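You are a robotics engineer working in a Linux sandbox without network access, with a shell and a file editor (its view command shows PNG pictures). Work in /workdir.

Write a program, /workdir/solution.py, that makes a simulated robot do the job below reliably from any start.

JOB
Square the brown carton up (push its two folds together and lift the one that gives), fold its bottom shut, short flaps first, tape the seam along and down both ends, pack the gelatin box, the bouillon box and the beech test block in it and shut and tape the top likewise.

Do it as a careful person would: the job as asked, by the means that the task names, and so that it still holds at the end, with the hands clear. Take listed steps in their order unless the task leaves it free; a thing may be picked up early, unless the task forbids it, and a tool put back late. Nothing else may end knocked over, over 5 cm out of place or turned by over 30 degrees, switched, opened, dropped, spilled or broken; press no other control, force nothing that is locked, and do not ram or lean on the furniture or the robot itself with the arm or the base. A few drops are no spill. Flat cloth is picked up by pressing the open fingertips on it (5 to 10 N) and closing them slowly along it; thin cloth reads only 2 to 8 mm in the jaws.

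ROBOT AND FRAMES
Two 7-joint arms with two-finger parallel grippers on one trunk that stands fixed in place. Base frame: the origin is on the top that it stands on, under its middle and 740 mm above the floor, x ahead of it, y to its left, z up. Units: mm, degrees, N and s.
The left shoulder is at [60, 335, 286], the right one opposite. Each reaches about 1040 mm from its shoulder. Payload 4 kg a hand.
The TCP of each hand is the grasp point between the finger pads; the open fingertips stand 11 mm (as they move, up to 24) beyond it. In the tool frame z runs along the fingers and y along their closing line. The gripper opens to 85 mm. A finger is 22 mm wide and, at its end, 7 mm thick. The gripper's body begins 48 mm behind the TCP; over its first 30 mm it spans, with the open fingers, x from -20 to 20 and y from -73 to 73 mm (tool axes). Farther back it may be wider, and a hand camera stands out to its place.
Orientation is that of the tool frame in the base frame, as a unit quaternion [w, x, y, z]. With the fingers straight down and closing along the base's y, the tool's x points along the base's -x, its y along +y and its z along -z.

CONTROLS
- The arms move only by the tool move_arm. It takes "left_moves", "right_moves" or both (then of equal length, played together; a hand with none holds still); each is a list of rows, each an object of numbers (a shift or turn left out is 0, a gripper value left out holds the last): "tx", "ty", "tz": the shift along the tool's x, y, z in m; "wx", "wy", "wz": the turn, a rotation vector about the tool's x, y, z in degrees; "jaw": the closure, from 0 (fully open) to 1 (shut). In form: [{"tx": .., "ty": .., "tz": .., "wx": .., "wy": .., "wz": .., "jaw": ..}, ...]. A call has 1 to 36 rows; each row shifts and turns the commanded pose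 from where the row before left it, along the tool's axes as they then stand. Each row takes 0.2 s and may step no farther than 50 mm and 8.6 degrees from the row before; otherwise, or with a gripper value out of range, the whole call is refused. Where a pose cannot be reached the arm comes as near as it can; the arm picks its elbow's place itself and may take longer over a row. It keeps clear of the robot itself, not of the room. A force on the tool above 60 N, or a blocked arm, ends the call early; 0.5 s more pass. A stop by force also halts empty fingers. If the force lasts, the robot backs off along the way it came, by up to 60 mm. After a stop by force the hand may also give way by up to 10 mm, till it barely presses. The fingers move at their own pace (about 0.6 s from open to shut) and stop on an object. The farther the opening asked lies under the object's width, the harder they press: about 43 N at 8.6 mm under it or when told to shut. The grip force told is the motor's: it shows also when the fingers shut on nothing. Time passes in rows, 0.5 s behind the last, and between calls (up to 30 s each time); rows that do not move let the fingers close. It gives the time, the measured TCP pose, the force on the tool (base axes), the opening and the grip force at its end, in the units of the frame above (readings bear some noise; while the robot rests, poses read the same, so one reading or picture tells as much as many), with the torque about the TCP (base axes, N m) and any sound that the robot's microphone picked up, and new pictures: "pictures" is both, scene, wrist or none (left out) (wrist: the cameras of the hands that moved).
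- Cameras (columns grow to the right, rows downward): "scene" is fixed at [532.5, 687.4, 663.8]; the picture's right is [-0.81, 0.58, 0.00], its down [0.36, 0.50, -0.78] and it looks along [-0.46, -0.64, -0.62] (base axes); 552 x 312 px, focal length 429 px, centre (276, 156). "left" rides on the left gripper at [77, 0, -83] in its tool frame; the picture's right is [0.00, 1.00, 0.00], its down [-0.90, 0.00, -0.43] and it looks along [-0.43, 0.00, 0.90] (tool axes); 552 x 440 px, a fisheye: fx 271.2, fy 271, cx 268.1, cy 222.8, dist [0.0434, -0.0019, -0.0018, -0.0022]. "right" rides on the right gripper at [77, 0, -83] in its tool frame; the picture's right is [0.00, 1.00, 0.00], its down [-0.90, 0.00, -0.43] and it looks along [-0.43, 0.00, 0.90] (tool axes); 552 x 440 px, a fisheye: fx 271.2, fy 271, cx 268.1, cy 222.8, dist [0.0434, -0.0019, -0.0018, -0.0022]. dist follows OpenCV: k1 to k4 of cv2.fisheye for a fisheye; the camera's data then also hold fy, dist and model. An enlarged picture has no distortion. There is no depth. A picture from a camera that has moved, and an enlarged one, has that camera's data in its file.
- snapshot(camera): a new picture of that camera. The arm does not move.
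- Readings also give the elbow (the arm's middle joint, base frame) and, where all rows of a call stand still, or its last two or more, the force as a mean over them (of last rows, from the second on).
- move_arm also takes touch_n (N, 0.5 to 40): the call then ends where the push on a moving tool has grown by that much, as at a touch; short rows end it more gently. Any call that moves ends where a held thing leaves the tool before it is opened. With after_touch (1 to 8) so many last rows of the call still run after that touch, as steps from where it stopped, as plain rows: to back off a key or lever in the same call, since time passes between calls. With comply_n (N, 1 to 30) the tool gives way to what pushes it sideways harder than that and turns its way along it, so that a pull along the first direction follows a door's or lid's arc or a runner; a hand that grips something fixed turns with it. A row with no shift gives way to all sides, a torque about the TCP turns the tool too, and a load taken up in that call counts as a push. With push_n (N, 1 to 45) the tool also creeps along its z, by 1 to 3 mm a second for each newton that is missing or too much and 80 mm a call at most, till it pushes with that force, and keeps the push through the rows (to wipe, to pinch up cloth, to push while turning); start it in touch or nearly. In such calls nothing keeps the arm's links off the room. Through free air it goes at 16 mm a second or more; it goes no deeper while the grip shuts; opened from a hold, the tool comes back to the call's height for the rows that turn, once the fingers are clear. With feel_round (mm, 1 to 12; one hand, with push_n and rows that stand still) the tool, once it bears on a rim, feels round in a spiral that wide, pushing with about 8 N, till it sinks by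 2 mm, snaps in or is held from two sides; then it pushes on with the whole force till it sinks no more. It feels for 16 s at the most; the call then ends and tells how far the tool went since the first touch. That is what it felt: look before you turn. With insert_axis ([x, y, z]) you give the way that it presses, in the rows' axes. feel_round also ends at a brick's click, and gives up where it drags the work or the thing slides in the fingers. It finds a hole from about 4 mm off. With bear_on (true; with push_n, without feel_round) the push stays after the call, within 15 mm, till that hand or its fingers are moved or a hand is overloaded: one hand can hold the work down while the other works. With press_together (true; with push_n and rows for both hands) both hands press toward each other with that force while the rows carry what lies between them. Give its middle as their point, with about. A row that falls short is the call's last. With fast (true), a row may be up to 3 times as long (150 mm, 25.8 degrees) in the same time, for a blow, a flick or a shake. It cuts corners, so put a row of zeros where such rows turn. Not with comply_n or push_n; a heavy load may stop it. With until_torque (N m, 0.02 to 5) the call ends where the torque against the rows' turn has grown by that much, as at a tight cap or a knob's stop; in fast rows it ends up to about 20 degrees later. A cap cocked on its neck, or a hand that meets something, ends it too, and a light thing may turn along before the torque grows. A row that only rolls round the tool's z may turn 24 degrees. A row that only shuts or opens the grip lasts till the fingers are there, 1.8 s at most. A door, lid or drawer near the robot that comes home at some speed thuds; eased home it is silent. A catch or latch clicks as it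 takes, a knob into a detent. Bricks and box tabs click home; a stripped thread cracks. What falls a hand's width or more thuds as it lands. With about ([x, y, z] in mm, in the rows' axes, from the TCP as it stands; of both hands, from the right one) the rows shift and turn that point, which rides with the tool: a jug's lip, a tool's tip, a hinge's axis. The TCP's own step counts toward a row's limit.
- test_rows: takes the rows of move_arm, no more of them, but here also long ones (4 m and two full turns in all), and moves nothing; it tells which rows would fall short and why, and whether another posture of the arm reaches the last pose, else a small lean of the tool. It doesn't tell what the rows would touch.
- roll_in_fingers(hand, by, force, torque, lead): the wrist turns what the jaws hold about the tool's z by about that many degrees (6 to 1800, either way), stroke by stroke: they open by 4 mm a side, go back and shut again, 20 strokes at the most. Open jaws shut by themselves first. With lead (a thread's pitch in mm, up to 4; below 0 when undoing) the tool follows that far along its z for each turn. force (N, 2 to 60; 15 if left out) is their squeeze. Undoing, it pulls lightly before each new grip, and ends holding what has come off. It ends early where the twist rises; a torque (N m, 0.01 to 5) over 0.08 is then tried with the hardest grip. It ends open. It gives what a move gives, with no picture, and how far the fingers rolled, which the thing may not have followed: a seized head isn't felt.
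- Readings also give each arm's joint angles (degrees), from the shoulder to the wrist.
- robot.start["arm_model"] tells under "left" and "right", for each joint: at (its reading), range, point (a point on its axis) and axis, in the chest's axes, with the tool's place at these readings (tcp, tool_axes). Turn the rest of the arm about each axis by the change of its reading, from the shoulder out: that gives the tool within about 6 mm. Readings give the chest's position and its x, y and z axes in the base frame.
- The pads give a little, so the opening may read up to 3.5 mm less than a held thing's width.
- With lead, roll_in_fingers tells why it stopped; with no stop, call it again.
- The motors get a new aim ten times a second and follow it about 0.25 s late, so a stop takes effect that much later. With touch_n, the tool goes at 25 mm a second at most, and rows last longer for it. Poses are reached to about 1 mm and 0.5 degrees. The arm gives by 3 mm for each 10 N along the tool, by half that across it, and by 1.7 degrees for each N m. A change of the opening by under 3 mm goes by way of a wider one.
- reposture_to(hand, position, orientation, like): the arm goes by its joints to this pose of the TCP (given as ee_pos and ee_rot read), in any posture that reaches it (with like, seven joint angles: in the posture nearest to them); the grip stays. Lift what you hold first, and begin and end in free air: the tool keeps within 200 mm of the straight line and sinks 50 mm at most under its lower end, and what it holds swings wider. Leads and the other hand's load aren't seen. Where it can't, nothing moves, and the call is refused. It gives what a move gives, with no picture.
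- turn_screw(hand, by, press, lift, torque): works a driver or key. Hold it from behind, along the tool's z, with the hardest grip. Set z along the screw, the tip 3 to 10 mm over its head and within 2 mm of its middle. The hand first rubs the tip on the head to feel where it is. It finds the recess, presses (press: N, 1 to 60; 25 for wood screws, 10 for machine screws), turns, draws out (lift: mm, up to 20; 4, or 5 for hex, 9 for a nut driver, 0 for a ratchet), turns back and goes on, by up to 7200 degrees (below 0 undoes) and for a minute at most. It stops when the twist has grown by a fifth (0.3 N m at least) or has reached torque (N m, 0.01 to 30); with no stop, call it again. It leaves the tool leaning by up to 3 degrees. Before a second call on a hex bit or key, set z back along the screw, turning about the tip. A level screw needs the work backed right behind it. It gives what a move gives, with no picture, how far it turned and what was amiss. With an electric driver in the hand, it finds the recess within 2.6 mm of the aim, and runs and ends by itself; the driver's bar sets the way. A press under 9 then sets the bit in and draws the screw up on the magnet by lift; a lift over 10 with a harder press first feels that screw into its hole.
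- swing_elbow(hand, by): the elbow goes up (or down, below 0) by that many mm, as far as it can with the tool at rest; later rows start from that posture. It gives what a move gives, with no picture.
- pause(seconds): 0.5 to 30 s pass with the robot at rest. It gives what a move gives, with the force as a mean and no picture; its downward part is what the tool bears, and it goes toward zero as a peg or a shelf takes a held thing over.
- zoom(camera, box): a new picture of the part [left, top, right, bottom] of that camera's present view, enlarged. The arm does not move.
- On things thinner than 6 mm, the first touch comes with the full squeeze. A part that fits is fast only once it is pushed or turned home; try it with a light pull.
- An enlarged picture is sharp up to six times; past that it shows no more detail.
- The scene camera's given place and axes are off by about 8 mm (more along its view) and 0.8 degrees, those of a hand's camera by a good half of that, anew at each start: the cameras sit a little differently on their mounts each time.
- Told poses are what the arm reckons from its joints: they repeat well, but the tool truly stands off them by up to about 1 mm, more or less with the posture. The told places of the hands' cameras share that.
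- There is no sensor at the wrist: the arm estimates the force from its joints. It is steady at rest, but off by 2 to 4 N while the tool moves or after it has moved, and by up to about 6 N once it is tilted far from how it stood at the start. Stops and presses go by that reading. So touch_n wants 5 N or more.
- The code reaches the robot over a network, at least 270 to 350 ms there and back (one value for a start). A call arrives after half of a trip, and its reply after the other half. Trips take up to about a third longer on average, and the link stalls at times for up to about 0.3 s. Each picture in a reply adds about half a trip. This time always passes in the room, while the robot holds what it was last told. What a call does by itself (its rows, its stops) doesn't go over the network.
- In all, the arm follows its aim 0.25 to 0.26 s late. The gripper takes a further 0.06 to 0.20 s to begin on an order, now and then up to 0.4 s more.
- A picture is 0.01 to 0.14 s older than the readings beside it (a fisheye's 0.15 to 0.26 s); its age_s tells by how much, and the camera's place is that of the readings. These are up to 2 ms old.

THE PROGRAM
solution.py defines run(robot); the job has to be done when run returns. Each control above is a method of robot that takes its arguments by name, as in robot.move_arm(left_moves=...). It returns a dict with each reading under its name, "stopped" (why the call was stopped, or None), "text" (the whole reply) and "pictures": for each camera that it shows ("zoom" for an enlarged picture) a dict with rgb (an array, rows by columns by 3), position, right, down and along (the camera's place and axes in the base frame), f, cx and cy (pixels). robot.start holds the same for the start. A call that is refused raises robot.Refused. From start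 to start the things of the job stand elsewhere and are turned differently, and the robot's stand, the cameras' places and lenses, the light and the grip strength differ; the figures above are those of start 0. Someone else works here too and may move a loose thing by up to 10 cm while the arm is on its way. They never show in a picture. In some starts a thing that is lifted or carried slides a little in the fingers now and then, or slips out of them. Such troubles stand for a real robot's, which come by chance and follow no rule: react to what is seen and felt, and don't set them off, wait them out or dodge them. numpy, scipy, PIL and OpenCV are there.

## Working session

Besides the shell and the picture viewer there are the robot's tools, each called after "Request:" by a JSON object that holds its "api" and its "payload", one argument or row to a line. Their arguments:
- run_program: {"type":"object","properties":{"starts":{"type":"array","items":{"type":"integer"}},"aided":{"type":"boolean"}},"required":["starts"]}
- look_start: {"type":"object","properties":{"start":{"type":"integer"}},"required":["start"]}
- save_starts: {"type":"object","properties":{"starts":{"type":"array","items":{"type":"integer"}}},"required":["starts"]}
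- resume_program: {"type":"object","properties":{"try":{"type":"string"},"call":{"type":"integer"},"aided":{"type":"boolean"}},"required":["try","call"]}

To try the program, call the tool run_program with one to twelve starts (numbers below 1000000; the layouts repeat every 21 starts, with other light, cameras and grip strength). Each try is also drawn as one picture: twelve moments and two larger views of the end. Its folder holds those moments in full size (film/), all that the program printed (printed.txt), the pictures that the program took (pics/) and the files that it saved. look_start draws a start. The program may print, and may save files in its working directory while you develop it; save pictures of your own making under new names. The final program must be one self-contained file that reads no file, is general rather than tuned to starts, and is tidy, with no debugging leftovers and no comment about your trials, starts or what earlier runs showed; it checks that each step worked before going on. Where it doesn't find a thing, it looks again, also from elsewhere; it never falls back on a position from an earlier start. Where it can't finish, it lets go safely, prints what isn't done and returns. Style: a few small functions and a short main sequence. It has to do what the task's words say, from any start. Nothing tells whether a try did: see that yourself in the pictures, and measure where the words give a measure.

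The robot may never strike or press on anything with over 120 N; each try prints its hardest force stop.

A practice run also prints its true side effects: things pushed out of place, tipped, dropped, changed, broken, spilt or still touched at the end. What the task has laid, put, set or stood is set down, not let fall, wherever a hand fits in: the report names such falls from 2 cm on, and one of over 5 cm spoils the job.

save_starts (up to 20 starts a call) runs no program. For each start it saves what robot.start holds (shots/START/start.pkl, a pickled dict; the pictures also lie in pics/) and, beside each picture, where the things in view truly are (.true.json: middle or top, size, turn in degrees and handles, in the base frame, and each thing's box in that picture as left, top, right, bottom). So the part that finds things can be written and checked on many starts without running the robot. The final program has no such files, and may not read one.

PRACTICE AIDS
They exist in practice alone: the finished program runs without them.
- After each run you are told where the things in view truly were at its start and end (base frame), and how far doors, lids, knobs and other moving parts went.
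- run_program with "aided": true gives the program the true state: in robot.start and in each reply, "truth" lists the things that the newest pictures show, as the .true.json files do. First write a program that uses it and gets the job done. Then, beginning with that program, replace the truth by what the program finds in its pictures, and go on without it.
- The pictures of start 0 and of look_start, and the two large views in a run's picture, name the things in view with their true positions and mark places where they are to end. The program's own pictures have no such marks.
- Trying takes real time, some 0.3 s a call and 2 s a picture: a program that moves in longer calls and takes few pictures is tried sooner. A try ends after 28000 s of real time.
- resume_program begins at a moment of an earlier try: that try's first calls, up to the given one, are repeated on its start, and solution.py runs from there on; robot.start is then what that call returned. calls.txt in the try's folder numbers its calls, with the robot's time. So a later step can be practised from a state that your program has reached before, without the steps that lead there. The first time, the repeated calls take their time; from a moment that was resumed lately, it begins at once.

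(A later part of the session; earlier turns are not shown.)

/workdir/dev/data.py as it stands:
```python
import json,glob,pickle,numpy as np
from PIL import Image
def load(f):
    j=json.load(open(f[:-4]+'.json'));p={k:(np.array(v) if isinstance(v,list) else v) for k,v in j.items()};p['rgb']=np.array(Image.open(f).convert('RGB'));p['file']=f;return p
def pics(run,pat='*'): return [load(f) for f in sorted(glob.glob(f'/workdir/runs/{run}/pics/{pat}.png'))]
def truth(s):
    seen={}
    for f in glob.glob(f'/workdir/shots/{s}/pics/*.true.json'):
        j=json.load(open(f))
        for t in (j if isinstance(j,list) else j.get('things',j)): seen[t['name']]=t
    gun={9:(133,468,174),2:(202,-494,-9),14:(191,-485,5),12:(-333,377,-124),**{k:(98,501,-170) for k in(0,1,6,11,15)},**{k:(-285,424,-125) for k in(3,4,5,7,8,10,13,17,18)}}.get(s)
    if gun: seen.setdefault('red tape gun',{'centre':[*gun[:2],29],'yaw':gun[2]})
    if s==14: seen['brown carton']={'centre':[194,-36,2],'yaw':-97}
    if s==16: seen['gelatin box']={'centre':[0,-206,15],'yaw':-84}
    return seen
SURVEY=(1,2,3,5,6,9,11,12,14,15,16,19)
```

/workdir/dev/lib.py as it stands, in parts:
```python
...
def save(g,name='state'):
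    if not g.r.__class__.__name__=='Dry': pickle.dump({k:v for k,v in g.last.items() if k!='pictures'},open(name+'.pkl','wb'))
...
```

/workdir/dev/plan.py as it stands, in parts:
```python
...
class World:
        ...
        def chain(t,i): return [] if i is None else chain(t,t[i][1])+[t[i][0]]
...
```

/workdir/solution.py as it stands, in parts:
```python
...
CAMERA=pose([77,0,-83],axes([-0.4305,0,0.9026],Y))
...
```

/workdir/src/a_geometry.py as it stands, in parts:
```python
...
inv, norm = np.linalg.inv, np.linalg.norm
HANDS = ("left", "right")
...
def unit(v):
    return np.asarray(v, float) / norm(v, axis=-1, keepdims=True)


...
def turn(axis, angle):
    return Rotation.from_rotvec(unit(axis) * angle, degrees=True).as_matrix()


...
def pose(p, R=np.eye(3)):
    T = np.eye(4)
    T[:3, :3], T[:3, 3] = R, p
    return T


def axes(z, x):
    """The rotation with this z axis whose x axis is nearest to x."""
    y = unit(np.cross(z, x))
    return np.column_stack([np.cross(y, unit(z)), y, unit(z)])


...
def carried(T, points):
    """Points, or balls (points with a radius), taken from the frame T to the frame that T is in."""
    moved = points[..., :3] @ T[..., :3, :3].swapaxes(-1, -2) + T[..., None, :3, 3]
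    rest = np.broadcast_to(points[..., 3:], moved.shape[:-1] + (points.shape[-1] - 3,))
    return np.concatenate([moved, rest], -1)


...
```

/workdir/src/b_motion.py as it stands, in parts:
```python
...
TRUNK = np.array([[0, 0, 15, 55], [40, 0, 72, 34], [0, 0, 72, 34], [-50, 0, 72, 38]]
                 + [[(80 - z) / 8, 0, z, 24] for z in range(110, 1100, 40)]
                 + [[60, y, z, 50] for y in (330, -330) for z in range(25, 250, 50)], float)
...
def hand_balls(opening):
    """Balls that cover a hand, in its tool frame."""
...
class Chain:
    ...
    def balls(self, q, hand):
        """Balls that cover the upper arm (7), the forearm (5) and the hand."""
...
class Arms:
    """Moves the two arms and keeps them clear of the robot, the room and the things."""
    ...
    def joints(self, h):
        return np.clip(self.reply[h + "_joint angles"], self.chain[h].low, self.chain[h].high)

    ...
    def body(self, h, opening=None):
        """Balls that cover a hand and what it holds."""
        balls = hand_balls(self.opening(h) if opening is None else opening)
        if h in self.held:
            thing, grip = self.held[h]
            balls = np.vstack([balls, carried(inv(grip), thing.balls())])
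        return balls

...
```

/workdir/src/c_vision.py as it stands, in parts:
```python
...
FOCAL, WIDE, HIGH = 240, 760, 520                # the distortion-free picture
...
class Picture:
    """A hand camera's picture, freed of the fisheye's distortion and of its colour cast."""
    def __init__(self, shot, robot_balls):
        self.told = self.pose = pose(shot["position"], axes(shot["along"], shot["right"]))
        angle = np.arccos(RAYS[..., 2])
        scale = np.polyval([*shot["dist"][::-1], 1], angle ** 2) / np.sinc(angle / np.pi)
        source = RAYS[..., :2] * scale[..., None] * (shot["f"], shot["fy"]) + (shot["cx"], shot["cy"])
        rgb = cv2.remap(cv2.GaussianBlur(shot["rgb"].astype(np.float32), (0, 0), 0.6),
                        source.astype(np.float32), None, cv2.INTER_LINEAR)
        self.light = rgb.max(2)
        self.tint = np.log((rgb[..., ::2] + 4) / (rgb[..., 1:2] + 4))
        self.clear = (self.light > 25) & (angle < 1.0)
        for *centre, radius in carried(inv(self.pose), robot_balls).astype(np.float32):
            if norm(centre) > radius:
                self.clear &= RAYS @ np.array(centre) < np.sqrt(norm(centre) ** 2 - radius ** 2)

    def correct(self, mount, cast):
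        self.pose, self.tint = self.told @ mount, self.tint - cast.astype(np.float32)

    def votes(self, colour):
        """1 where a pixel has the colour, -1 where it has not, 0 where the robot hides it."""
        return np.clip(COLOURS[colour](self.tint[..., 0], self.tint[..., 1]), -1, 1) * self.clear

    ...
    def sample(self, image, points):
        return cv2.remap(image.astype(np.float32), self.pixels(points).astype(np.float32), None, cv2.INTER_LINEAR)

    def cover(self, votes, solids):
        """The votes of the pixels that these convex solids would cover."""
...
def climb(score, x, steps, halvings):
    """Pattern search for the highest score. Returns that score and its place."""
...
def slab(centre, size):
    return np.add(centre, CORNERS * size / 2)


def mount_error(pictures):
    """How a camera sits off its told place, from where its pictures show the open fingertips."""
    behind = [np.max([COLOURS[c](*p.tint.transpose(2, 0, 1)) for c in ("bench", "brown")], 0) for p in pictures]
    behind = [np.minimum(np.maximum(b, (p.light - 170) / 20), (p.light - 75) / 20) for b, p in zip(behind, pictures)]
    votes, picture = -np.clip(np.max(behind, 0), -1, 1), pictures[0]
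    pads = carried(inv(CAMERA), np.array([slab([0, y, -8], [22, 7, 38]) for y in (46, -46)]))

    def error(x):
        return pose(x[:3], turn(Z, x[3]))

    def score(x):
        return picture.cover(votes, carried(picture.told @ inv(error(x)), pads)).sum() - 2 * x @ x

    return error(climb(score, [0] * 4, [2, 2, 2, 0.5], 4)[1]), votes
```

View /workdir/runs/034_start0/film.png

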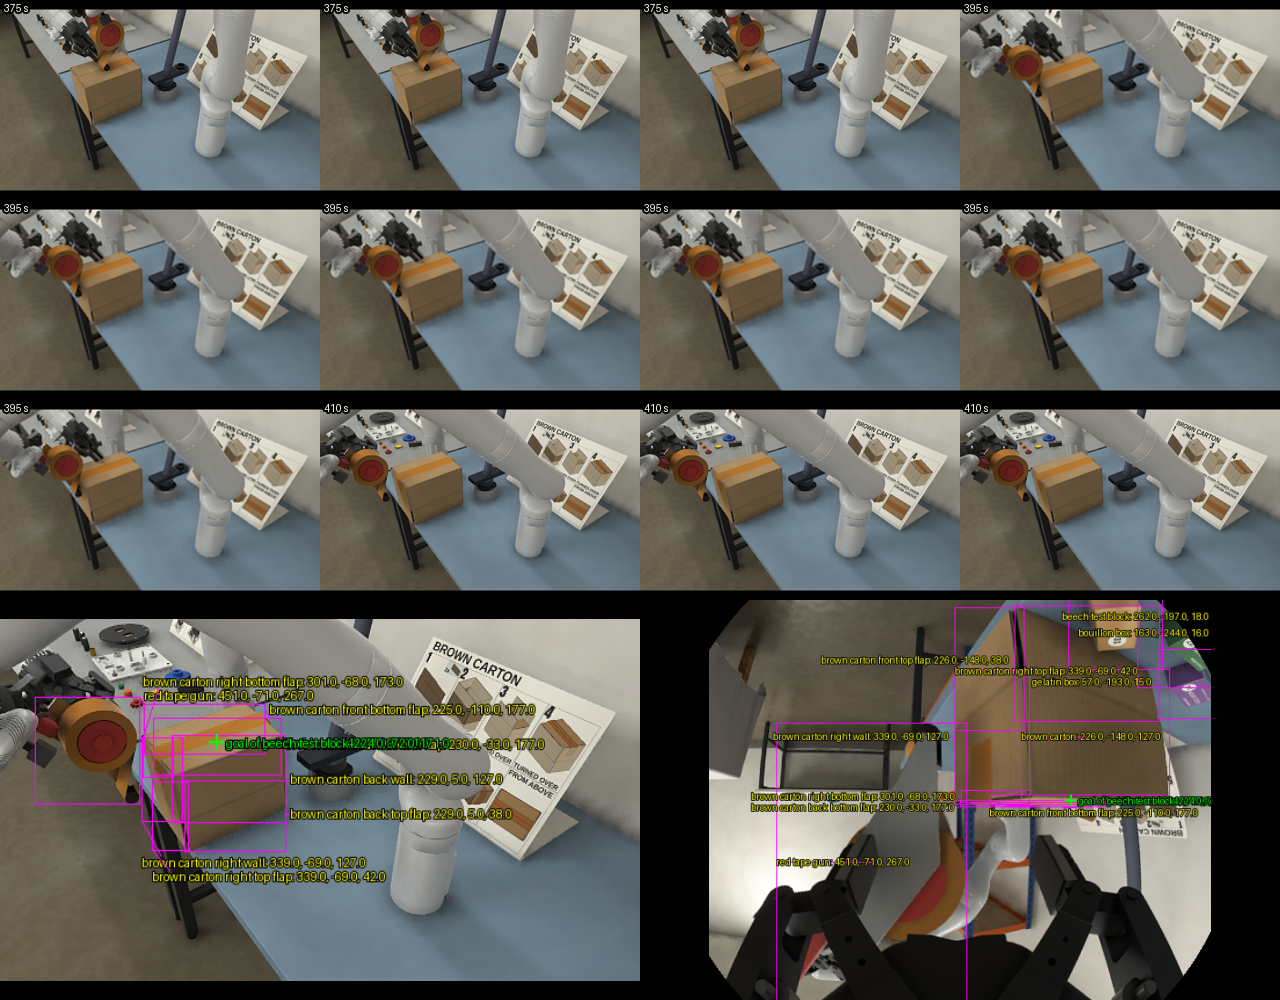

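```bash
cd /workdir; ls runs/035_start1/pics runs/035_start3/pics; sed -n '/^def run/,$p' solution.py; cat dev/topview.py; python3 - <<'E'
import sys;sys.path.insert(0,'dev')
from data import *
for s in range(20):
    t=truth(s);print(s,{k.split()[0] if k!='brown carton' else 'C':(v['centre'][0],v['centre'][1],v.get('yaw')) for k,v in t.items() if 'centre' in v and (not k.startswith('brown carton') or k=='brown carton')})
from PIL import Image
import glob
ims=[]
for s in (1,3,2):
    fs=[f for f in sorted(glob.glob(f'runs/035_start{s}/pics/*.png')) if 'scene' not in f][:4]
    ims.append(np.hstack([np.array(Image.open(f).convert('RGB').resize((414,330))) for f in fs]))
Image.fromarray(np.vstack(ims)).save('/tmp/s.png')
E
```

```text
runs/035_start1/pics:
000_left.json
000_left.png
000_right.json
000_right.png
000_scene.json
000_scene.png
003_left.json
003_left.png
006_right.json
006_right.png
008_left.json
008_left.png
013_right.json
013_right.png

runs/035_start3/pics:
000_left.json
000_left.png
000_right.json
000_right.png
000_scene.json
000_scene.png
004_right.json
004_right.png
009_left.json
009_left.png
013_left.json
013_left.png
def run(robot):
    t0=time.time();a=Arms(robot);out=[]
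    a.furniture=[(pose(d*(r+1000)),np.array([1000,1000,2000])) for d,r in((X,600),(-X,330),(Y,720),(-Y,720))]+[(pose(d*(r+1000)),np.array([1000,1000,270])) for d,r in((X,400),(-X,120))]
    a.move({h:pose([*a.aim[h][:2,3],400],a.aim[h][:3,:3]) for h in HANDS})
    for eye,target,up in(([200,180,560],[150,150,0],-X),([300,470,520],[250,470,0],X)):
        for h in sorted(HANDS,key=lambda h:SIDE[h]*a.aim[h][1,3]):
            m=np.array([1,SIDE[h],1]);t1=time.process_time()
            a.reach(h,[view(eye*m,target*m,up)])
            r=robot.snapshot(camera=h);out.append((h,r['pictures'][h],r.get('truth'),{k:v for k,v in a.reply.items() if k!='pictures'}))
    if not hasattr(robot,'dry'): pickle.dump(out,open('views.pkl','wb'))
    print(round(t0)%10000,round(time.time()-t0),a.reply['clock'])
import pickle,json,numpy as np,cv2
from PIL import Image
def proj(p,P):
    d=P-np.array(p['position']); x=d@p['right'];y=d@p['down'];z=d@p['along']
    return np.stack([p['cx']+p['f']*x/z,p['cy']+p['f']*y/z],-1)
tiles=[]
for s in [1,11,2,14,7,9]:
    d=pickle.load(open(f'shots/{s}/start.pkl','rb'));p=d['pictures']['scene']
    sc=3.6
    X,Y=np.meshgrid(np.arange(750,-750,-sc),np.arange(1000,-900,-sc),indexing='ij')
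    uv=proj(p,np.stack([X,Y,0*X+5],-1)).astype(np.float32)
    im=cv2.remap(p['rgb'],uv[...,0],uv[...,1],cv2.INTER_LINEAR)
    f=lambda x,y:(int((1000-y)/sc),int((750-x)/sc))
    for g in range(-800,1001,200):
        cv2.line(im,f(g,1000),f(g,-900),(90,90,90),1);cv2.line(im,f(750,g),f(-750,g),(90,90,90),1)
    for c in [(60,330),(60,-330),(0,0)]: cv2.circle(im,f(*c),int(46/sc),(255,0,0),1)
    cv2.putText(im,str(s),(5,20),0,0.7,(255,255,0),2)
    tiles.append(im)
M=np.vstack([np.hstack(tiles[i:i+3]) for i in range(0,6,3)])
Image.fromarray(M).save('/tmp/top.png')
0 {'C': (142.0, 80.0, 90.0), 'gelatin': (57.0, -193.0, -5.0), 'bouillon': (163.0, -244.0, 6.0), 'beech': (262.0, -197.0, 138.0), 'red': (98, 501, -170)}
1 {'C': (142.0, 80.0, 90.0), 'gelatin': (6.0, -207.0, 13.0), 'bouillon': (242.0, -248.0, -101.0), 'beech': (165.0, -89.0, -133.0), 'red': (98, 501, -170)}
2 {'C': (164.0, -35.0, -85.0), 'gelatin': (317.0, 240.0, 72.0), 'bouillon': (62.0, 139.0, 95.0), 'beech': (119.0, 230.0, 38.0), 'carton': (514.0, -6.0, -89.0), 'red': (202, -494, -9)}
3 {'C': (44.0, 157.0, 135.0), 'gelatin': (281.0, -80.0, -57.0), 'bouillon': (110.0, -178.0, 50.0), 'beech': (321.0, 47.0, -176.0), 'red': (-285, 424, -125)}
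4 {'C': (44.0, 157.0, 135.0), 'gelatin': (106.0, -141.0, -169.0), 'bouillon': (255.0, -91.0, 54.0), 'beech': (347.0, 49.0, -17.0), 'red': (-285, 424, -125)}
5 {'C': (44.0, 157.0, 135.0), 'gelatin': (94.0, -118.0, -138.0), 'bouillon': (330.0, -13.0, 152.0), 'beech': (222.0, 10.0, -60.0), 'red': (-285, 424, -125)}
6 {'C': (142.0, 80.0, 90.0), 'gelatin': (50.0, -135.0, -3.0), 'bouillon': (192.0, -244.0, -69.0), 'beech': (163.0, -70.0, -13.0), 'red': (98, 501, -170)}
7 {'C': (44.0, 157.0, 135.0), 'gelatin': (79.0, -136.0, -146.0), 'bouillon': (189.0, 43.0, -66.0), 'beech': (326.0, 57.0, 140.0), 'red': (-285, 424, -125)}
8 {'C': (44.0, 157.0, 135.0), 'gelatin': (130.0, -167.0, 44.0), 'bouillon': (168.0, 11.0, -40.0), 'beech': (233.0, -69.0, 69.0), 'red': (-285, 424, -125)}
9 {'C': (161.0, 107.0, 100.0), 'gelatin': (69.0, -103.0, -72.0), 'bouillon': (207.0, -64.0, 19.0), 'beech': (209.0, -168.0, 39.0), 'red': (133, 468, 174)}
10 {'C': (44.0, 157.0, 135.0), 'gelatin': (100.0, -170.0, 27.0), 'bouillon': (196.0, -2.0, 80.0), 'beech': (302.0, 76.0, 50.0), 'red': (-285, 424, -125)}
11 {'C': (142.0, 80.0, 90.0), 'gelatin': (-5.0, -224.0, -79.0), 'bouillon': (128.0, -230.0, 30.0), 'beech': (217.0, -94.0, -16.0), 'red': (98, 501, -170)}
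12 {'C': (99.0, 123.0, 123.0), 'gelatin': (85.0, -157.0, 148.0), 'bouillon': (300.0, -28.0, 61.0), 'beech': (194.0, -123.0, 129.0), 'red': (-333, 377, -124)}
13 {'C': (44.0, 157.0, 135.0), 'gelatin': (83.0, -147.0, 171.0), 'bouillon': (156.0, -78.0, 109.0), 'beech': (344.0, 2.0, -120.0), 'red': (-285, 424, -125)}
14 {'gelatin': (201.0, 306.0, 56.0), 'bouillon': (180.0, 178.0, 1.0), 'beech': (13.0, 237.0, -160.0), 'carton': (484.0, 3.0, -98.0), 'blue': (198.0, 765.0, -70.0), 'red': (191, -485, 5), 'C': (194, -36, -97)}
15 {'C': (142.0, 80.0, 90.0), 'gelatin': (152.0, -93.0, -51.0), 'bouillon': (252.0, -159.0, 101.0), 'beech': (145.0, -243.0, 4.0), 'red': (98, 501, -170)}
16 {'C': (140.0, 23.0, 86.0), 'bouillon': (110.0, -172.0, -171.0), 'beech': (253.0, -210.0, -85.0), 'gelatin': (0, -206, -84)}
17 {'C': (44.0, 157.0, 135.0), 'gelatin': (98.0, -120.0, -146.0), 'bouillon': (217.0, 15.0, 35.0), 'beech': (313.0, 72.0, -79.0), 'red': (-285, 424, -125)}
18 {'C': (44.0, 157.0, 135.0), 'gelatin': (133.0, -175.0, 8.0), 'bouillon': (279.0, -71.0, -33.0), 'beech': (132.0, -54.0, 53.0), 'red': (-285, 424, -125)}
19 {'C': (28.0, 149.0, 140.0), 'gelatin': (92.0, -200.0, -104.0), 'bouillon': (175.0, 42.0, 169.0), 'beech': (331.0, -95.0, 170.0)}
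```

View /tmp/s.png

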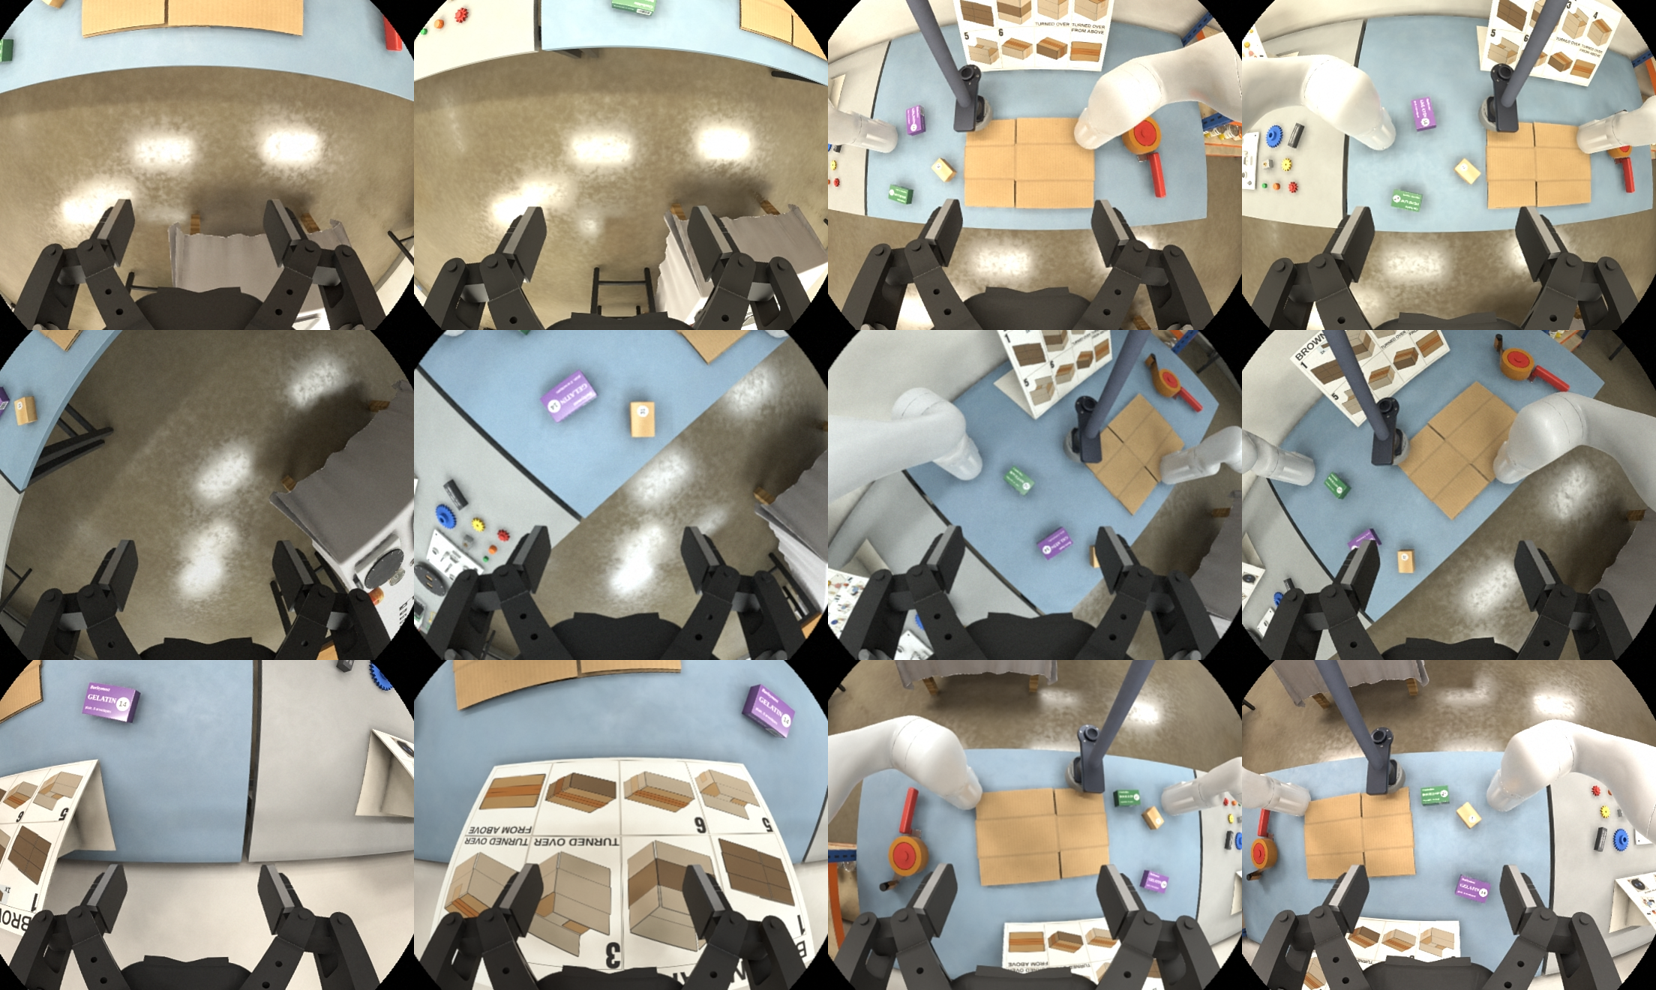

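```bash
cd /workdir; python3 - <<'E'
import re
s=open('src/c_vision.py').read()
s=s[:s.index('def mount_error')]
s+='''def mount_error(pictures):
    """How a camera sits off its told place: rays to the same detail from two places have to meet."""
    sift, matcher, pairs = cv2.SIFT_create(contrastThreshold=0.015), cv2.BFMatcher(), []
    details = [(p, *sift.detectAndCompute(p.grey, p.clear.astype(np.uint8))) for p in pictures]
    for (one, spots, codes), (two, other_spots, other_codes) in itertools.combinations(details, 2):
        if min(len(spots), len(other_spots)) > 10:
            pairs += [((one.told, two.told), (spots[a.queryIdx].pt, other_spots[a.trainIdx].pt))
                      for a, b in matcher.knnMatch(codes, other_codes, 2) if a.distance < 0.75 * b.distance]
    places, pixels = map(np.array, zip(*pairs))
    rays = unit(np.insert(pixels - 0.25 - (WIDE / 2, HIGH / 2), 2, FOCAL, axis=2))

    def mount(x):
        return pose(3 * x[:3], Rotation.from_rotvec(0.3 * x[3:], degrees=True).as_matrix())

    def misses(x):
        T = places @ mount(x)
        way = unit(T[:, 1, :3, 3] - T[:, 0, :3, 3])
        a, b = np.cross(way, (T[..., :3, :3] @ rays[..., None])[..., 0].swapaxes(0, 1))
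        return FOCAL * (np.cross(a, b) * way).sum(1) / np.hypot(norm(a, axis=1), norm(b, axis=1))

    x = np.zeros(6)
    for limit in (10, 3, 1.2):
        good = np.abs(misses(x)) < limit
        x = least_squares(lambda x: np.r_[misses(x)[good], 0.4 * x], x, loss="soft_l1", f_scale=0.4).x
    print(len(good), good.sum(), np.median(np.abs(misses(0*x)[good])).round(2), np.median(np.abs(misses(x)[good])).round(2), (x*[3,3,3,.3,.3,.3]).round(2))
    return mount(x)


'''
s=s.replace("self.light = rgb.max(2)\n","self.grey = rgb.mean(2).astype(np.uint8)\n").replace("(self.light > 25)","(rgb.max(2) > 25)")
open('src/c_vision.py','w').write(s)
E
cat > dev/prog.py <<'E'
import glob,sys,pickle
sys.path.insert(0,'/workdir/dev')
for f in sorted(glob.glob('/workdir/src/[a-y]_*.py')): exec(compile(open(f).read(),f,'exec'))
from data import *
np.set_printoptions(precision=1,suppress=True,linewidth=170)
class Stub:
    def __init__(s,start): s.start=pickle.load(open(f'/workdir/shots/{start}/start.pkl','rb'))
def robot_balls(a): return np.vstack([TRUNK]+[a.chain[h].balls(a.joints(h)[None],a.body(h))[0] for h in HANDS])
E
ls runs/035_start*/views.pkl; python3 - <<'E'
import sys;sys.path.insert(0,'/workdir/dev')
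from prog import *
import os
print(cv2.__version__)
tiles=[]
for s in (1,2,6,9,11,15,16):
    a=Arms(Stub(s));P={h:[Picture(a.reply['pictures'][h],robot_balls(a))] for h in HANDS}
    for h,shot,t,reply in pickle.load(open(f'runs/035_start{s}/views.pkl','rb')):
        a.reply=reply;P[h].append(Picture(shot,robot_balls(a)))
    t=truth(s)['brown carton'];T=pose([*t['centre'][:2],0],turn(Z,t['yaw']))@pose(75*X)
    for h in HANDS:
        M=mount_error(P[h]);p=P[h][1];out=[]
        for m in (np.eye(4),M):
            p.correct(m,np.zeros(2));v=p.votes('brown')
            f=lambda x:p.cover(v,carried(T@pose([*x[:2],0],turn(Z,x[2])),slab([0,0,6],[370+x[3],253+x[4],12])[None])).sum()
            out.append(climb(f,[0]*5,[4,4,1,4,4],3)[1])
        print('   ',s,h,*out)
E
```

```text
4.12.0ls: cannot access 'runs/035_start*/views.pkl': No such file or directory
Traceback (most recent call last):
  File "<stdin>", line 8, in <module>
FileNotFoundError: [Errno 2] No such file or directory: 'runs/035_start1/views.pkl'
```

```bash
cd /workdir; cat >> dev/prog.py <<'E'
def quick(shot,opening=85):
    T=pose(shot['position'],axes(shot['along'],shot['right']))@inv(CAMERA)
    return Picture(shot,np.vstack([TRUNK,carried(T,hand_balls(opening))]))
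E
python3 - <<'E'
import sys;sys.path.insert(0,'/workdir/dev')
from prog import *
for s in (1,2,6,9,11,15,16):
    P={h:[quick(p) for p in pics(f'035_start{s}','*'+h)] for h in HANDS}
    t=truth(s)['brown carton'];T=pose([*t['centre'][:2],0],turn(Z,t['yaw']))@pose(75*X)
    for h in HANDS:
        M=mount_error(P[h]);p=P[h][1];out=[]
        for m in (np.eye(4),M):
            p.correct(m,np.zeros(2));v=p.votes('brown')
            f=lambda x:p.cover(v,carried(T@pose([*x[:2],0],turn(Z,x[2])),slab([0,0,6],[370+x[3],253+x[4],12])[None])).sum()
            out.append(climb(f,[0]*5,[4,4,1,4,4],3)[1])
        print('   ',s,h,*out)
E
```

```text
124 54 1.1 0.11 [-0.5  0.3 -6.  -0.6  0.8 -0.3]
    1 left [ -6.   5.  -1. -13.  -9.] [  2.   -1.   -0.5 -10.5  -6.5]
118 43 1.51 0.15 [-0.2 -1.1  0.7 -0.3 -0.   0.2]
    1 right [ 2.   1.  -0.1 -7.5 -5. ] [ 1.5 -3.  -0.1 -7.5 -5. ]
142 60 2.65 0.16 [ 3.3 -2.2 -3.1 -0.   0.5  0.4]
    2 left [  9.    0.5   0.6 -13.   -8.5] [  0.5  -2.5   0.  -14.   -9. ]
150 27 1.75 0.16 [ 3.   0.4  1.2 -0.1 -0.1 -0.6]
    2 right [  2.5  -2.    0.  -12.   -7.5] [  0.5  -1.    0.6 -13.   -7.5]
133 63 2.87 0.1 [ 3.  -1.4 -1.7  0.4 -0.1 -0.1]
    6 left [ -2.5  -6.    0.2 -19.5 -15. ] [  0.    0.    0.4 -18.  -13.5]
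87 29 0.75 0.24 [  2.6  -1.2 -23.2  -0.3   0.1   0.4]
    6 right [ -5.5   4.   -0.2 -15.5 -10.5] [11.5  0.  -0.6  1.5 -1. ]
101 33 3.09 0.24 [-0.9 -0.5 -3.6 -0.7  0.   0.2]
    9 left [  1.    7.5  -0.8 -19.5 -14. ] [ -0.5   1.   -1.1 -17.5 -13. ]
81 17 2.56 0.21 [ 2.3  6.3 -1.1  0.1 -0.2 -0. ]
    9 right [  0.   -2.   -1.2 -12.   -9. ] [ -2.  -8.  -1. -14.  -8.]
80 22 3.35 0.32 [ -0.3 -10.    0.6  -1.1  -1.1   0.1]
    11 left [ -1.   9.   0. -12.  -9.] [-12.5   7.5   0.  -12.5  -9.5]
88 30 1.7 0.23 [ 4.4  0.  -1.   0.2 -0.6  0.9]
    11 right [  2.   -3.   -0.8 -17.  -14. ] [ -2.   -6.   -1.1 -21.  -17. ]
92 42 1.47 0.12 [ 6.8  0.2  0.1  0.4 -0.7 -0.1]
    15 left [ 8.  -4.  -0.8 -9.5 -6. ] [  9.   -0.5  -0.6 -12.   -5.5]
85 36 0.37 0.22 [  0.5  -2.4 -26.   -0.4   0.1  -0.5]
    15 right [ -3.5   4.   -0.2 -13.  -10. ] [13.5  6.   0.   6.   2. ]
108 27 1.86 0.21 [ -1.1 -10.4   1.6  -1.   -0.4   0.8]
    16 left [  5.    3.    0.1 -16.5  -8.5] [ -1.    3.   -0.5 -16.   -9. ]
62 19 0.77 0.12 [ -3.3   2.2 -24.1  -0.4   0.5  -0.4]
    16 right [ -4.5   5.5   0.4 -13.   -9.5] [8.  2.  0.6 4.  2.5]
```

```bash
cd /workdir; cat > /tmp/t.py <<'E'
import sys;sys.path.insert(0,'/workdir/dev')
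from prog import *
CELL=8
GRID = np.dstack([*np.mgrid[-960:960:CELL, -960:960:CELL], np.zeros((240, 240))])
tiles=[]
for s in SURVEY:
    P={h:[quick(p) for p in pics(f'035_start{s}','*'+h)][1:2] for h in HANDS}
    near=norm(GRID-(100,0,0),axis=2)<280
    for h in HANDS:
        t=np.vstack([p.sample(p.tint,GRID)[near&(p.sample(p.clear,GRID)==1)] for p in P[h]])
        blue=t[:,1]-t[:,0];c=np.median(t[blue>np.median(blue)],0);print(s,h,(100*c).round(),end=' ')
        for p in P[h]: p.correct(np.eye(4),c-BENCH_TINT)
    A=P['left']+P['right']
    v=np.array([p.sample(np.clip((p.tint[...,1]-p.tint[...,0]-0.08)/0.05,-1,1)*p.clear,GRID) for p in A])
    im=np.zeros((240,240,3),np.uint8);im[v.min(0)<-0.5]=(200,100,50);im[v.max(0)>0.3]=(60,120,255)
    cv2.putText(im,str(s),(5,20),0,0.6,(255,255,0),1);tiles.append(im);print()
Image.fromarray(np.vstack([np.hstack(tiles[i:i+4]) for i in (0,4,8)])).resize((1280,960)).save('/tmp/s.png')
E
python3 /tmp/t.py
```

```text
1 left [-9.  1.] 1 right [-10.   1.] 
2 left [-9.  6.] 2 right [-12.   7.] 
3 left [-15.   7.] 3 right [-17.  10.] 
5 left [-8.  1.] 5 right [-7.  4.] 
6 left [-17.  12.] 6 right [-14.  10.] 
9 left [-13.   8.] 9 right [-12.   6.] 
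11 left [-11.  11.] 11 right [-12.  12.] 
12 left [-6.  3.] 12 right [-12.   8.] 
14 left [-11.   6.] 14 right [-10.   8.] 
15 left [-11.   3.] 15 right [-12.   6.] 
16 left [-8.  6.] 16 right [-6.  4.] 
19 left [-7.  6.] 19 right [-7.  2.] 
```

View /tmp/s.png

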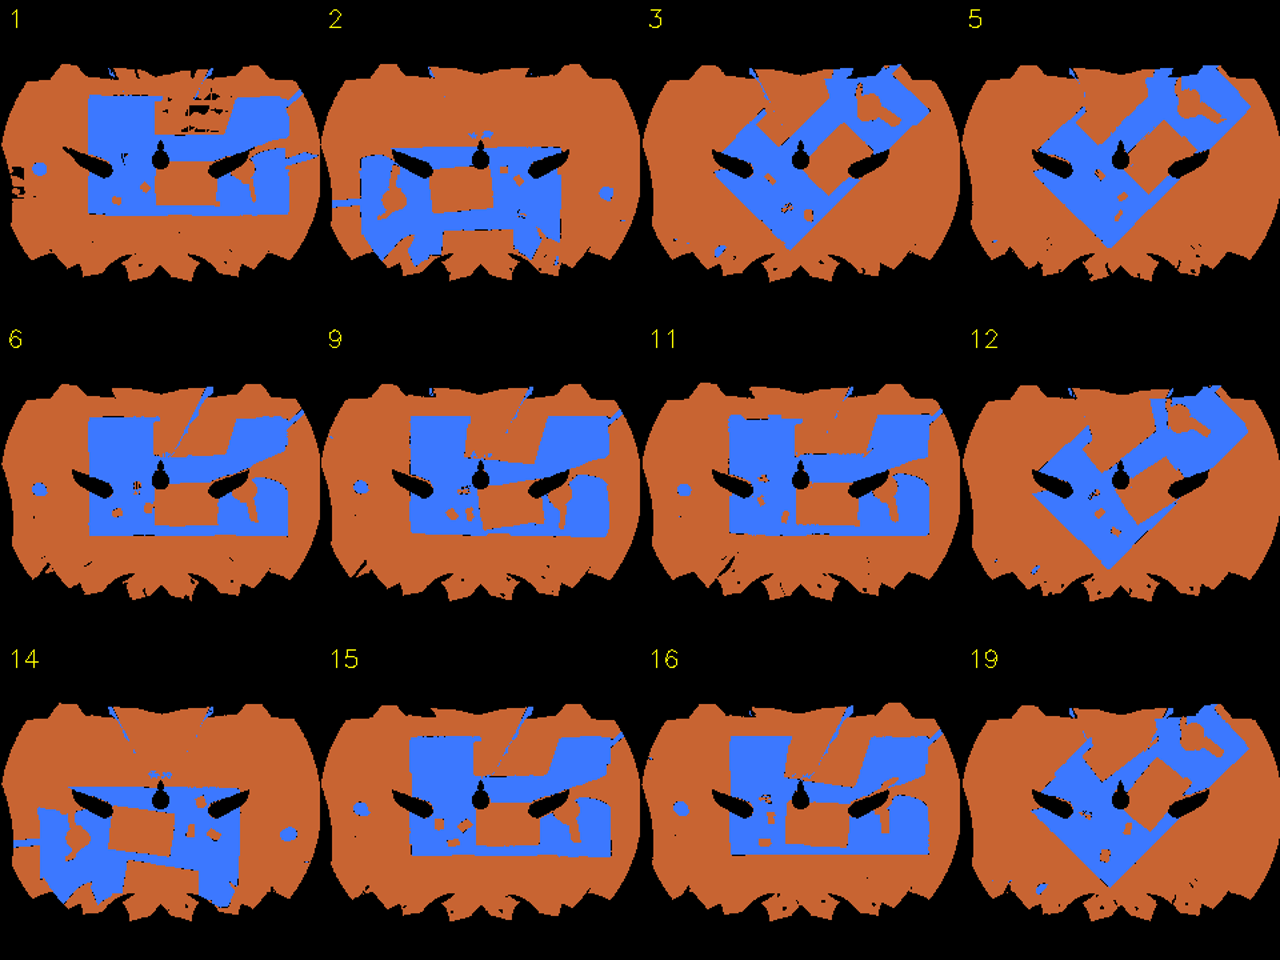

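```bash
cd /workdir; grep -o "lbf:[-0-9.]* rbf:[-0-9.]*" runs/027_start0/printed.txt | tr '\n' ';'; echo; grep truth runs/027_start0/printed.txt | sed -n '1p;4p;6p;12p' | cut -c1-170; cut -c1-150 runs/029_start0/printed.txt | grep -v "^travel" | head -24; cut -c1-260 runs/034_start0/printed.txt | grep -v truth | sed 's/q=\[[^]]*\]//' | head -12;  sed 's/q=\[[^]]*\]//' runs/031_start0/printed.txt | grep "^go" | cut -c1-170| head -8
```

```text
lbf:13.4 rbf:13.3;lbf:1.4 rbf:1.5;lbf:43.1 rbf:42.9;lbf:20 rbf:19.9;lbf:87.7 rbf:87.7;lbf:45.1 rbf:45.2;lbf:107 rbf:106.4;lbf:56.5 rbf:56.2;lbf:125.7 rbf:126.9;lbf:67.2 rbf:67.7;lbf:140.5 rbf:141.2;lbf:77 rbf:77.4;lbf:77 rbf:77.4;
   truth: c:[320.0, -4.0, 127.0] yaw90.0 tilt90 bbf:0.1 fbf:0 lbf:13.4 rbf:13.3 ftf:1.1 ltf:0 rtf:-0 bw:90.6 lw:89.4 rw:89.4
   truth: c:[320.0, -5.0, 127.0] yaw91.0 tilt90 bbf:0.1 fbf:0 lbf:20 rbf:19.9 btf:0.3 ftf:1.2 ltf:0 rtf:-0 bw:90.7 lw:89.3 rw:89.3
   truth: c:[320.0, -6.0, 127.0] yaw91.0 tilt90 bbf:0.1 fbf:0 lbf:45.1 rbf:45.2 ftf:1.1 ltf:0 rtf:-0 bw:91.5 lw:88.5 rw:88.5
   truth: c:[320.0, -5.0, 127.0] yaw92.0 tilt90 bbf:0 fbf:-0 lbf:77 rbf:77.4 ftf:0.8 ltf:0 rtf:-0 bw:92.6 lw:87.4 rw:87.4
go t=223 l p=[238.2  84.1 144.9] err=[-0.3  0.3 -0.6],0.3 F=[-0.3 -2.7  2.1] w=25.5 q=[ -83  -20 -111  133  134  -43   96]
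go t=223 r p=[248.  -93.7 145.2] err=[-0.5  0.1 -0.3],0.4 F=[ 2.4  3.3 -2.3] w=25.5 q=[106  26  85 136 128 -50 105]
   truth: c:[320.0, -5.0, 127.0] yaw92.0 tilt90 bbf:0 fbf:-0 lbf:164.1 rbf:163.7 ftf:0.7 ltf:0 rtf:-0 bw:92.6 lw:87.4 rw:87.4
   truth: c:[320.0, -5.0, 127.0] yaw92.0 tilt90 bbf:0 fbf:-0 lbf:97.7 rbf:98 ftf:0.8 ltf:0 rtf:-0 bw:92.6 lw:87.4 rw:87.4
posture right (array([ -93.9,  -23.3, -125.3,   89.4,  -19.3,   77.4,   62.6]), 23, 94)
hop off [ 78.2  12.6  59.9 107.2 105.1 -40.3  78.8] [ 81.   13.9  64.2 107.2 103.9 -42.1  79.5]
hop off [ 20.8   0.7  -1.8 101.3  63.7  -1.   73.4] [ 29.5   0.5   6.7 101.5  62.7  -0.6  74.3]
hop off [-36.5 -11.3 -63.6  95.3  22.2  38.2  68. ] [-34.1 -10.2 -62.7  95.3  25.2  38.7  65.6]
hop off [ -93.9  -23.3 -125.3   89.4  -19.3   77.4   62.6] [ -92.   -24.5 -121.8   89.2  -21.    78.3   64.1]
grip t=248 r p=[319.9  -2.  239.9] err=[-0.1  0.3 -0.1],0.1 F=[ 1.9  1.6 -0.8] w=3.7 q=[ -93  -28 -123   95  -24   71   67]
   truth: c:[225.0, -148.0, 127.0] yaw0.0 tilt90 bbf:0 fbf:-0.2 lbf:90.8 rbf:90.4 btf:0.9 ftf:0.7 ltf:0 rtf:-0 bw:92.6 lw:87.4 rw:87.4
posture right (array([-45.5, -18.2, -40.8, 132.3, 145.6, -68.1, 111.4]), 12, 90)
hop off [-48.2 -22.7 -39.2 127.8 130.9 -49.4  92. ] [-44.8 -21.9 -37.6 127.9 132.4 -47.6  90. ]
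hop off [-56.8   1.8 -43.6 132.  151.9 -77.  115.8] [-51.2   1.6 -37.9 132.2 151.5 -77.  116.1]
hop off [-45.5 -18.2 -40.8 132.3 145.6 -68.1 111.4] [-49.6 -19.3 -43.  132.3 144.6 -69.4 113.3]
posture left (array([-45.4, -15.9, -75.3, 123.9, 139.8, -56.2,  81.1]), 21, 86)
go t=280 l p=[223.2 -13.8 229.6] err=[0.2 2.4 1.2],0.3 F=[-1.6  5.5  5.2] w=42.8 q=[-61 -20 -96 120 134 -54  79]
go t=280 r p=[ 232.9 -129.9  229.9] err=[-0.1 -2.1  1.5],0.2 F=[ 1.9 -6.   3.6] w=43.2 q=[-50 -19 -58 132 139 -62 104]
   truth: c:[227.0, -149.0, 126.0] yaw0.0 tilt90 bbf:47.6 fbf:47.6 lbf:90.4 rbf:90.3 btf:0.9 ftf:0.8 ltf:0 rtf:-0 bw:92.6 lw:87.4 rw:87.4
go t=284 l p=[223.8 -48.8 205.4] err=[0.8 0.4 2.2],0.1 F=[0.8 3.4 7.6] w=42.8 q=[ -68  -26 -103  118  127  -54   82]
go t=284 r p=[233.2 -94.9 204.6] err=[ 0.2 -0.1  1.4],0.2 F=[ 1.8 -1.3  2.1] w=43.2 q=[-59 -16 -77 133 135 -54 100]
   truth: c:[227.0, -149.0, 126.0] yaw0.0 tilt90 bbf:87.4 fbf:88.5 lbf:90.4 rbf:90.2 btf:1 ftf:0.8 ltf:0 rtf:-0 bw:92.6 lw:87.4 rw:87.4
   truth: c:[227.0, -149.0, 127.0] yaw0.0 tilt90 bbf:45.2 fbf:45.7 lbf:90.4 rbf:90.2 btf:1.1 ftf:1.4 ltf:0 rtf:-0 bw:92.6 lw:87.4 rw:87.4
   truth: c:[227.0, -149.0, 127.0] yaw0.0 tilt90 bbf:45.2 fbf:45.7 lbf:90.4 rbf:90.2 btf:1.1 ltf:0 rtf:-0 bw:92.6 lw:87.4 rw:87.4
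go t=392 l p=[487.7 -68.1 282.7] err=[4.1 1.2 0.2],1.7 F=[ 6.5  1.3 -2.5] w=22.1 
[-0.29, -1.24, 0.0] roller [126.2   0.8 -51. ] 13.3
go t=394 l p=[467.8 -68.4 297.1] err=[ 3.4  0.9 -0.2],1.7 F=[ 5.1 -0.5 -4.9] w=22.1 
[-0.18, -1.22, -0.1] roller [125.8  -0.8 -51.4] 6.4
go t=395 l p=[450.3 -68.6 308.6] err=[4.3 0.7 0.3],1.8 F=[ 8.6  0.2 -3.4] w=22.1  heard: snap
[-0.27, -1.16, -0.46] roller [127.2   0.2 -51.1] 0.2
go t=398 l p=[479.  -68.9 304.1] err=[ 0.4  0.5 -0.6],0.5 F=[-1.3  1.  -3.7] w=22.1 
[-0.24, -0.22, 0.06] roller [149.   -0.4 -51.8] 2.4
go t=399 l p=[490.7 -68.6 303.5] err=[ 0.1  0.8 -1.2],0.5 F=[-2.   0.2 -4.2] w=22.1 
[-0.19, -0.28, 0.09] roller [160.7  -0.1 -52.4] 2.4
go t=400 l p=[503.  -68.3 304.3] err=[ 0.4  1.1 -0.4],0.5 F=[-1.9 -0.4 -4.1] w=22.1 
[-0.11, -0.23, -0.01] roller [173.    0.2 -51.6] 2.4
go t=350 l p=[126.  -70.  326.7] err=[-2.4 -0.1 -0.7],1.2 F=[-4.7  0.4 -2.2] w=22.1 
go t=352 l p=[130.5 -70.1 327.2] err=[-4.9 -0.2 -0.2],2.2 F=[-8.9 -0.6 -1.5] w=22.1 
go t=354 l p=[131.5 -69.6 335. ] err=[-3.9  0.3 -2.4],1.7 F=[-6.4 -0.4 -4.3] w=22.1 
go t=356 l p=[132.6 -69.6 355.4] err=[-2.8  0.3 -2. ],1.7 F=[-4.4  0.9 -4.3] w=22.1  heard: rip
go t=358 l p=[132.6 -69.1 378. ] err=[-2.8  0.8 -2.4],1.7 F=[-4.5  1.4 -3.6] w=22.1  heard: rip
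go t=362 l p=[169.3 -69.7 394.7] err=[0.9 0.2 1.3],0.5 F=[-2.6  0.   5.5] w=22.1  heard: rip, rip
go t=367 l p=[258.2 -69.8 394.4] err=[-0.2  0.1  1. ],0.6 F=[-3.   1.4  6.1] w=22.1  heard: rip, rip, rip
go t=369 r p=[305.7 -72.3 200.7] err=[ -6.9  -0.3 -23. ],0.1 F=[4.3 2.1 2.5] w=63.9  stopped in row 5 (right hand): the held thing left the tool; the commanded pose is no
```

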